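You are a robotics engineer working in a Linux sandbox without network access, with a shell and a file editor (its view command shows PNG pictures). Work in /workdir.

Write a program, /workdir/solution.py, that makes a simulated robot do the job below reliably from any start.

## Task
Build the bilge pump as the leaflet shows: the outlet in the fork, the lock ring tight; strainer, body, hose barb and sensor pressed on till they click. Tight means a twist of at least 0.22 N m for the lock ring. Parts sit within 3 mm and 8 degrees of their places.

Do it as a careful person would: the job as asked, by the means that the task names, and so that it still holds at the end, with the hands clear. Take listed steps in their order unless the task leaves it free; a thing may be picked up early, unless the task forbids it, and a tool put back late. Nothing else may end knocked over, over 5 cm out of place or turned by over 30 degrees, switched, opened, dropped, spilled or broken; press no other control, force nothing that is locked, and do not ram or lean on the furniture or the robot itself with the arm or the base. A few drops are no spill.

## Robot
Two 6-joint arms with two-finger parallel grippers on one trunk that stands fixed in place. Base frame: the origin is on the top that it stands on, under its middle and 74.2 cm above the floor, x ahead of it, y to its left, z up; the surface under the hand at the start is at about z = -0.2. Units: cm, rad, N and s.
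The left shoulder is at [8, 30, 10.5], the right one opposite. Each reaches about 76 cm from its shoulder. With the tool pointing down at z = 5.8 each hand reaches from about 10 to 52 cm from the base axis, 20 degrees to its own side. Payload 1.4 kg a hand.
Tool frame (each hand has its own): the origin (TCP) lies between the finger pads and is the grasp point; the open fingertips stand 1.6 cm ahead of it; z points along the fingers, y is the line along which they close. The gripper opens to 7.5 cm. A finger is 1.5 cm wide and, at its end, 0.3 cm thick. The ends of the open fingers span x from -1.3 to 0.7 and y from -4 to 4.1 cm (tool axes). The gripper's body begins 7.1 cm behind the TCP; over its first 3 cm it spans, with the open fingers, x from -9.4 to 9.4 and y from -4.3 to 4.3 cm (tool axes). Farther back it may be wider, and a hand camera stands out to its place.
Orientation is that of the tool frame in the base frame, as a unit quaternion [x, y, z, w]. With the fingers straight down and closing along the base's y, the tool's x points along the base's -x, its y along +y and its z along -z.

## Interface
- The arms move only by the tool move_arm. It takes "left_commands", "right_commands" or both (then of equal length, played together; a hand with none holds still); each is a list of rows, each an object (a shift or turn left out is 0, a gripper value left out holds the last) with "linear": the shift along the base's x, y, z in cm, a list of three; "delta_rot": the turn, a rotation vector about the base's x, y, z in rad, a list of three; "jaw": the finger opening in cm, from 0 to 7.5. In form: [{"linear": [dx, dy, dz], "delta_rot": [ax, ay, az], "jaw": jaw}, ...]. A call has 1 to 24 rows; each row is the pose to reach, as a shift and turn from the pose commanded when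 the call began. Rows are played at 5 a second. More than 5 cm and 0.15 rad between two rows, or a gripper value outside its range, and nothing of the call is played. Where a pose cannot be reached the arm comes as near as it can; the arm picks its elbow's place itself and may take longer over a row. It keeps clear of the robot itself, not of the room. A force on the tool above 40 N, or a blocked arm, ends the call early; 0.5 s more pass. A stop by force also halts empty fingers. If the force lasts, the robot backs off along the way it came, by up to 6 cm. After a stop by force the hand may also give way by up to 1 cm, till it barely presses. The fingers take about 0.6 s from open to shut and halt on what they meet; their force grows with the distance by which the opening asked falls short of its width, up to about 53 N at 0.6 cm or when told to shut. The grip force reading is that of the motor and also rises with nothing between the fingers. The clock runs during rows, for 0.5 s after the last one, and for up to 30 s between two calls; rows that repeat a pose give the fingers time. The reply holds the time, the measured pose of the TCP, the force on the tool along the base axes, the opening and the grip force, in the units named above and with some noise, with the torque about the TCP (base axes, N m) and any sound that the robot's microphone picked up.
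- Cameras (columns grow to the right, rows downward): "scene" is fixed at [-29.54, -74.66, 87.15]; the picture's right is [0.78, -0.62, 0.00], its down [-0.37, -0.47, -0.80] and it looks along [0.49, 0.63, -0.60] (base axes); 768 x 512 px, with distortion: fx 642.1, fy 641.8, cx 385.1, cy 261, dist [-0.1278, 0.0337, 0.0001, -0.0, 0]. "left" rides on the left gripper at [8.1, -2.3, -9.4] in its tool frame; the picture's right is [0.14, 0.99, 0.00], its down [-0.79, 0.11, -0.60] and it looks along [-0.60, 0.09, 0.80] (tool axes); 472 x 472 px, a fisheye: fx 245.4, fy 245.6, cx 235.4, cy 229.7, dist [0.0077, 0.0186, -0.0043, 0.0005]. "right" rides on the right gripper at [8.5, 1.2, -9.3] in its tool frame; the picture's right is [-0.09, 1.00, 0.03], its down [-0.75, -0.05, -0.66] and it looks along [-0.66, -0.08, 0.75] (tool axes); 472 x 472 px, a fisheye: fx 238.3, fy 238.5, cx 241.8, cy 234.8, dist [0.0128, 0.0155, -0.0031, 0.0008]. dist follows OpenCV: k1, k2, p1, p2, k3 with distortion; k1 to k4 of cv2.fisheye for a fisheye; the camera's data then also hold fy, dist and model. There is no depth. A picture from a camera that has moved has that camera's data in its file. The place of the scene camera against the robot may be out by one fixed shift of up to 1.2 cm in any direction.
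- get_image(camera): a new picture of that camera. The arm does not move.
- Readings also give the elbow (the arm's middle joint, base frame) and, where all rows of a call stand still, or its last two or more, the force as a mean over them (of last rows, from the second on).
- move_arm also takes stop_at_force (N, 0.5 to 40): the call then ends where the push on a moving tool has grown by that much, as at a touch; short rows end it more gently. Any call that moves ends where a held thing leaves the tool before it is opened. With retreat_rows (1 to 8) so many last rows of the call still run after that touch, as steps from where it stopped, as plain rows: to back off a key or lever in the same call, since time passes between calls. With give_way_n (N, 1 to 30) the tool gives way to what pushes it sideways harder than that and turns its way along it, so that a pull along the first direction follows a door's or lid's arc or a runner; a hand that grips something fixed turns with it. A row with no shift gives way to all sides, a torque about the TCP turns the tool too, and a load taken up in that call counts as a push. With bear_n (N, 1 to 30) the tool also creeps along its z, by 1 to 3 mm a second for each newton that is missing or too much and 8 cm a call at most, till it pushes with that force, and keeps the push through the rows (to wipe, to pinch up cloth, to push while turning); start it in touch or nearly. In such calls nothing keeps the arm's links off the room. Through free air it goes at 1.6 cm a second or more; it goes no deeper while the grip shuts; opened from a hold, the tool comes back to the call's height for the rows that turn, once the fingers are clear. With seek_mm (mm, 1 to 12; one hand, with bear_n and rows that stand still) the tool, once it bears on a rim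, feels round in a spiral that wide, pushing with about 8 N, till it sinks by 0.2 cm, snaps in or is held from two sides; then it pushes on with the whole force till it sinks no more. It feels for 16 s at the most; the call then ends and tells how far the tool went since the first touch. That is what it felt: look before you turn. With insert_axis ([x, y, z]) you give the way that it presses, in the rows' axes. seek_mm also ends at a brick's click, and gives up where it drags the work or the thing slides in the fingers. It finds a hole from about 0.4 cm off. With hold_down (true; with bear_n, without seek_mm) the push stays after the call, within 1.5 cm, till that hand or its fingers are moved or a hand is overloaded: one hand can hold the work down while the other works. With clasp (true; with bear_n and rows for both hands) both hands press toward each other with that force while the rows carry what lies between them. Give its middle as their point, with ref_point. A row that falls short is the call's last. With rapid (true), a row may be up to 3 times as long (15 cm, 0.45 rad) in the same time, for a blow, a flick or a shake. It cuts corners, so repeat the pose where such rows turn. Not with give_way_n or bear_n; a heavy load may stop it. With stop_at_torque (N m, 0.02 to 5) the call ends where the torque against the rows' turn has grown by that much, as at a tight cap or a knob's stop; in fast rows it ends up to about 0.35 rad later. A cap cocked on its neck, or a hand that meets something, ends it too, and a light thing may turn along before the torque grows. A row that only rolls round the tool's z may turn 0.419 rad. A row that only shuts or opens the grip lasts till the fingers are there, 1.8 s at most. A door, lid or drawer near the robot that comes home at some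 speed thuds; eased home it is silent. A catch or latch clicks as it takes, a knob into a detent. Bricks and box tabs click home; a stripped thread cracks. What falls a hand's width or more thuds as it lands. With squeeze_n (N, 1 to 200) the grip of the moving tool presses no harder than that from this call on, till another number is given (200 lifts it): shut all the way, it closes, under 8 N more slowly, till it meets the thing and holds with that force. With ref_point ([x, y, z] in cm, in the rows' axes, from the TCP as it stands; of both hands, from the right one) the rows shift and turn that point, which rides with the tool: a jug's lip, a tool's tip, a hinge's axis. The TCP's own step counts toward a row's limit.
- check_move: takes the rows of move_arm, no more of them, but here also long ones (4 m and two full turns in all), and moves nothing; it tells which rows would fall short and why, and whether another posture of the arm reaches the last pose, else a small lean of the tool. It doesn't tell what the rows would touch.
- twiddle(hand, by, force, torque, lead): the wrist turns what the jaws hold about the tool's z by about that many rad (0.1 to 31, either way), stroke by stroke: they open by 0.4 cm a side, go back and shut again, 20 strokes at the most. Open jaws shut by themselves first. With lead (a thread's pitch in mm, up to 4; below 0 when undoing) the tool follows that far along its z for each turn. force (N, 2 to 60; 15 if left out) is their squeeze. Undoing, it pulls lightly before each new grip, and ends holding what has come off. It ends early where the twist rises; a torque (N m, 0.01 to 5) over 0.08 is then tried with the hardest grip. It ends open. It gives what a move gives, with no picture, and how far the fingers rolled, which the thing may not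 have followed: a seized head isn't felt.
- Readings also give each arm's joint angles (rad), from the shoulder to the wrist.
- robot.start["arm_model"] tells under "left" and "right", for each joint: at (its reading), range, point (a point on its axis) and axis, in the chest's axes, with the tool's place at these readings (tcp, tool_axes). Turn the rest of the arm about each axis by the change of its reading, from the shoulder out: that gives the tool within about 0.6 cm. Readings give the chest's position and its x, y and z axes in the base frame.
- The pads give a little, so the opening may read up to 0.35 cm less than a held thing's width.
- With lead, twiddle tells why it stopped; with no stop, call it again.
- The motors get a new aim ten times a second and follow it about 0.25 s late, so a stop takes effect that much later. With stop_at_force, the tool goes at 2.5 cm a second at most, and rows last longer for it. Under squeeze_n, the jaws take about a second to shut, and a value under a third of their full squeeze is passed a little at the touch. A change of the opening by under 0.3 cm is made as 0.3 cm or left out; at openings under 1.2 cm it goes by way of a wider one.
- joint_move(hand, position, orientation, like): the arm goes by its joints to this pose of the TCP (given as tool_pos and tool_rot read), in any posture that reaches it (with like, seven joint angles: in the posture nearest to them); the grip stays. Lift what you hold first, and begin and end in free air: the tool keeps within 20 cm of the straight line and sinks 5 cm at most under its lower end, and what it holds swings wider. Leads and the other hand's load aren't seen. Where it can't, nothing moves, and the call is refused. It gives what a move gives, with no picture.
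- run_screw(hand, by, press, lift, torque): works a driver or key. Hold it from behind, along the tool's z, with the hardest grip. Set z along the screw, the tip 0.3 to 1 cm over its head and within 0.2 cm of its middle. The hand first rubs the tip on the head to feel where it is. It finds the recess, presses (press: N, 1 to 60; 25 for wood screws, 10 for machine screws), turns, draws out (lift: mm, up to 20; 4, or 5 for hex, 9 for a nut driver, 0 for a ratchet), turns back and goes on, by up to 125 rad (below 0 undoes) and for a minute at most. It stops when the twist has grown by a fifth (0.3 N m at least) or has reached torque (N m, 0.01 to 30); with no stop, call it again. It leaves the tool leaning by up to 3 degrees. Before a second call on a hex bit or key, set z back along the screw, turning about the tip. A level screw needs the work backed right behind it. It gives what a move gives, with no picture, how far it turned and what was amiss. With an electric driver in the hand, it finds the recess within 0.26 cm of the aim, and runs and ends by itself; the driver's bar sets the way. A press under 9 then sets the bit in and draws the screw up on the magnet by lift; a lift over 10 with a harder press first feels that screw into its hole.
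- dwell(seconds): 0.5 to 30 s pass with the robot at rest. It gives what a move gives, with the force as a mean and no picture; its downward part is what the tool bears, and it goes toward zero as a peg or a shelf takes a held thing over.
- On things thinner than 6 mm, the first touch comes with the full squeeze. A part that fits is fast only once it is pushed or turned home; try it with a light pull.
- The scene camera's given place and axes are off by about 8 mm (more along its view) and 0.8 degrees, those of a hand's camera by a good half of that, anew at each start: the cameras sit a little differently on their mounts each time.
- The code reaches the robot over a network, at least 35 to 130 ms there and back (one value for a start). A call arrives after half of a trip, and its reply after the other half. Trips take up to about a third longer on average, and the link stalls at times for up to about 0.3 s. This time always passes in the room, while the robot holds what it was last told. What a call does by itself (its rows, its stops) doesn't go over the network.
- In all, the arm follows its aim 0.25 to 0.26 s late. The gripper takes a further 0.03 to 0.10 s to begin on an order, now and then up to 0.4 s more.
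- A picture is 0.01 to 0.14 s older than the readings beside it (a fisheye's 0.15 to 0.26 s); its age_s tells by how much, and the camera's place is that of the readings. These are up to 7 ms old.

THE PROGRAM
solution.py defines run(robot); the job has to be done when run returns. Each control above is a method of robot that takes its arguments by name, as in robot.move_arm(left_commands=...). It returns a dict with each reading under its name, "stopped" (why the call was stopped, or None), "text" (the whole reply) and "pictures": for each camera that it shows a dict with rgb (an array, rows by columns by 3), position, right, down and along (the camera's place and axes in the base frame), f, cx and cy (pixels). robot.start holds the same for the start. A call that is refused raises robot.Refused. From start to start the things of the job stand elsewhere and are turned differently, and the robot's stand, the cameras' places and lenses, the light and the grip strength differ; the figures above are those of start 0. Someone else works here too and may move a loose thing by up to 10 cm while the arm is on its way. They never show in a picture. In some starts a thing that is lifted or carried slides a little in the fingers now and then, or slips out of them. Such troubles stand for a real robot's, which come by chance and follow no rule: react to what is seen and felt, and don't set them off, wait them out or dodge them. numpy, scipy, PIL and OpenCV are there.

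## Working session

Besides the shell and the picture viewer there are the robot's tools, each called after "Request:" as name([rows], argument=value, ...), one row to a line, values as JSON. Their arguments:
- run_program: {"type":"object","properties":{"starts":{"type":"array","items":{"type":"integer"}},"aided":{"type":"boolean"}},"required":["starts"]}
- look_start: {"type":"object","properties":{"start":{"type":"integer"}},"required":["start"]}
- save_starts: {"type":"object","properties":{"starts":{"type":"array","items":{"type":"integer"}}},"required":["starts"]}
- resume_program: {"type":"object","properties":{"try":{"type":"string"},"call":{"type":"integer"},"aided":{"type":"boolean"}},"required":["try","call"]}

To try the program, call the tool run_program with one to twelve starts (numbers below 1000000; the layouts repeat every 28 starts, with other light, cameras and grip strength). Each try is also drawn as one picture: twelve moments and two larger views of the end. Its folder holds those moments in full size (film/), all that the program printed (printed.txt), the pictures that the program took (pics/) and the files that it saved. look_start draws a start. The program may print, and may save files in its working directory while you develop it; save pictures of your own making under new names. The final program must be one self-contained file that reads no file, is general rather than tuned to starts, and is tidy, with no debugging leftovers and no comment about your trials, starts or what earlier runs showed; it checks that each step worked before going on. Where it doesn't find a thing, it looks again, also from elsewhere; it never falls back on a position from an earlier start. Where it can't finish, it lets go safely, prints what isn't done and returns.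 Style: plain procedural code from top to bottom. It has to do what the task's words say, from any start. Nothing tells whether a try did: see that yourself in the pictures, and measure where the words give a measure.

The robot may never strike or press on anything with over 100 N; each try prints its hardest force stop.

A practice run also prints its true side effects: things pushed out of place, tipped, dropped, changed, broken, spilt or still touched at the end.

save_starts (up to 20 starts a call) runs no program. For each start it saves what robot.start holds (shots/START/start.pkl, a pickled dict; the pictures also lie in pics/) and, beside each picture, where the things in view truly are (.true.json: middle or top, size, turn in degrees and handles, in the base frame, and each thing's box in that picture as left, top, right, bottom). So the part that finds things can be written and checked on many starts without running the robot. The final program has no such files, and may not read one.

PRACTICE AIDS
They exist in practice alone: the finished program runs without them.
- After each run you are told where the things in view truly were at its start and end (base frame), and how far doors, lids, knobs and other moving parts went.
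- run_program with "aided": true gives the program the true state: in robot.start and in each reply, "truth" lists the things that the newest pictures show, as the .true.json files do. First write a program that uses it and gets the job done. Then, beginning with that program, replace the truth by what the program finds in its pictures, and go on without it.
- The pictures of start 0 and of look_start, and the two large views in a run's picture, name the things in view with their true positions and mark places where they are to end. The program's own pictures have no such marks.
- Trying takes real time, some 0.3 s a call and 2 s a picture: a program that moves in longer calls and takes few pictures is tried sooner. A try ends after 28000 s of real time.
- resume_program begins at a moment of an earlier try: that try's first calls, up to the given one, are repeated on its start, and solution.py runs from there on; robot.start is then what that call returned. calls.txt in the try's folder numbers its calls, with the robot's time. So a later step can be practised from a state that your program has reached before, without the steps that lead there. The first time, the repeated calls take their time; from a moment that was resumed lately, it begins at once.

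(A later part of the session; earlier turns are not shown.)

View /workdir/tmp/m.png

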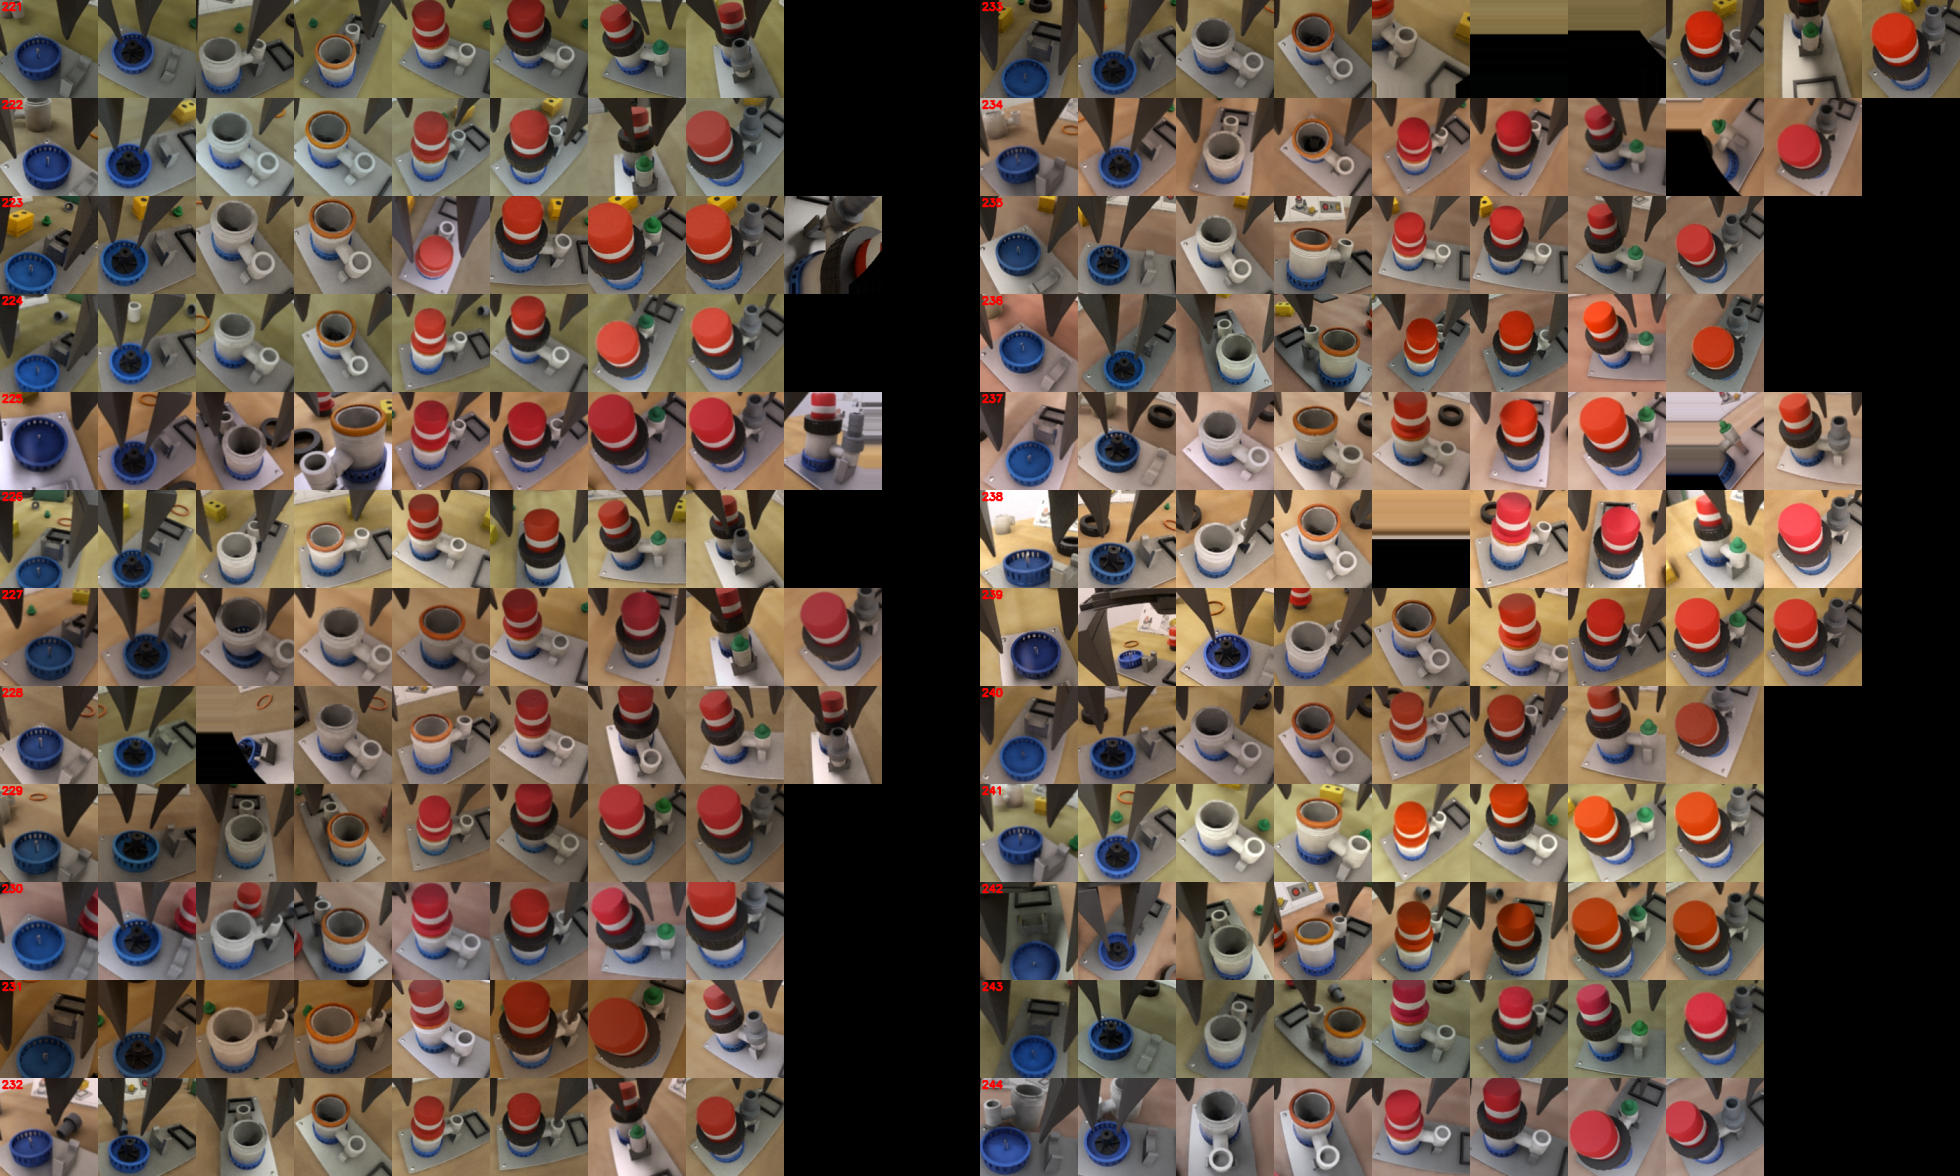

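```bash
cd /workdir && cmp solution.py runs/041_start244/solution.py && cmp solution.py runs/039_start209/solution.py && echo same; head -18 solution.py; echo ...; grep -n -i "debug\|truth\|open(\|pickle\|imwrite\|imread\|np.load\|np.save\|TODO" solution.py; grep -n -i "#.*\(trial\|run \|runs\|start\|layout\|practice\)\|\"\"\".*\(trial\|runs\|start\|layout\|practice\)" solution.py; grep -n "print(" solution.py
```

```text
same
"""Builds the bilge pump on its plate.

The hand cameras look the table over, and solid models of the plate and the parts are fitted to their pictures.
The plate also serves to calibrate the arms. Each part is then taken, stood up or handed over if need be, lined up
with its seat by eye, set in by feel, pressed or screwed home, and checked. Units: cm, rad and N.
"""
import itertools
import re
import time
from types import SimpleNamespace

import cv2
import numpy as np
from numpy.linalg import inv
from scipy.spatial import ConvexHull
from scipy.spatial.transform import Rotation

# ---------------------------------------------------------------- poses
...
77:    """A body of revolution. The profile (radius, height[, paint]) runs anticlockwise."""
1768:                print("Freeing the", arm.name, "hand:", setback)
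1782:            print("The " + name + ":", setback)
1805:        print("Stopped:", setback)
1810:        print("The hands could not be drawn back:", setback)
1813:        print("Not fitted:", ", ".join(missing))
1815:        print("A part has popped off and has not clicked home again.")
1817:        print("The pump is built.")
```

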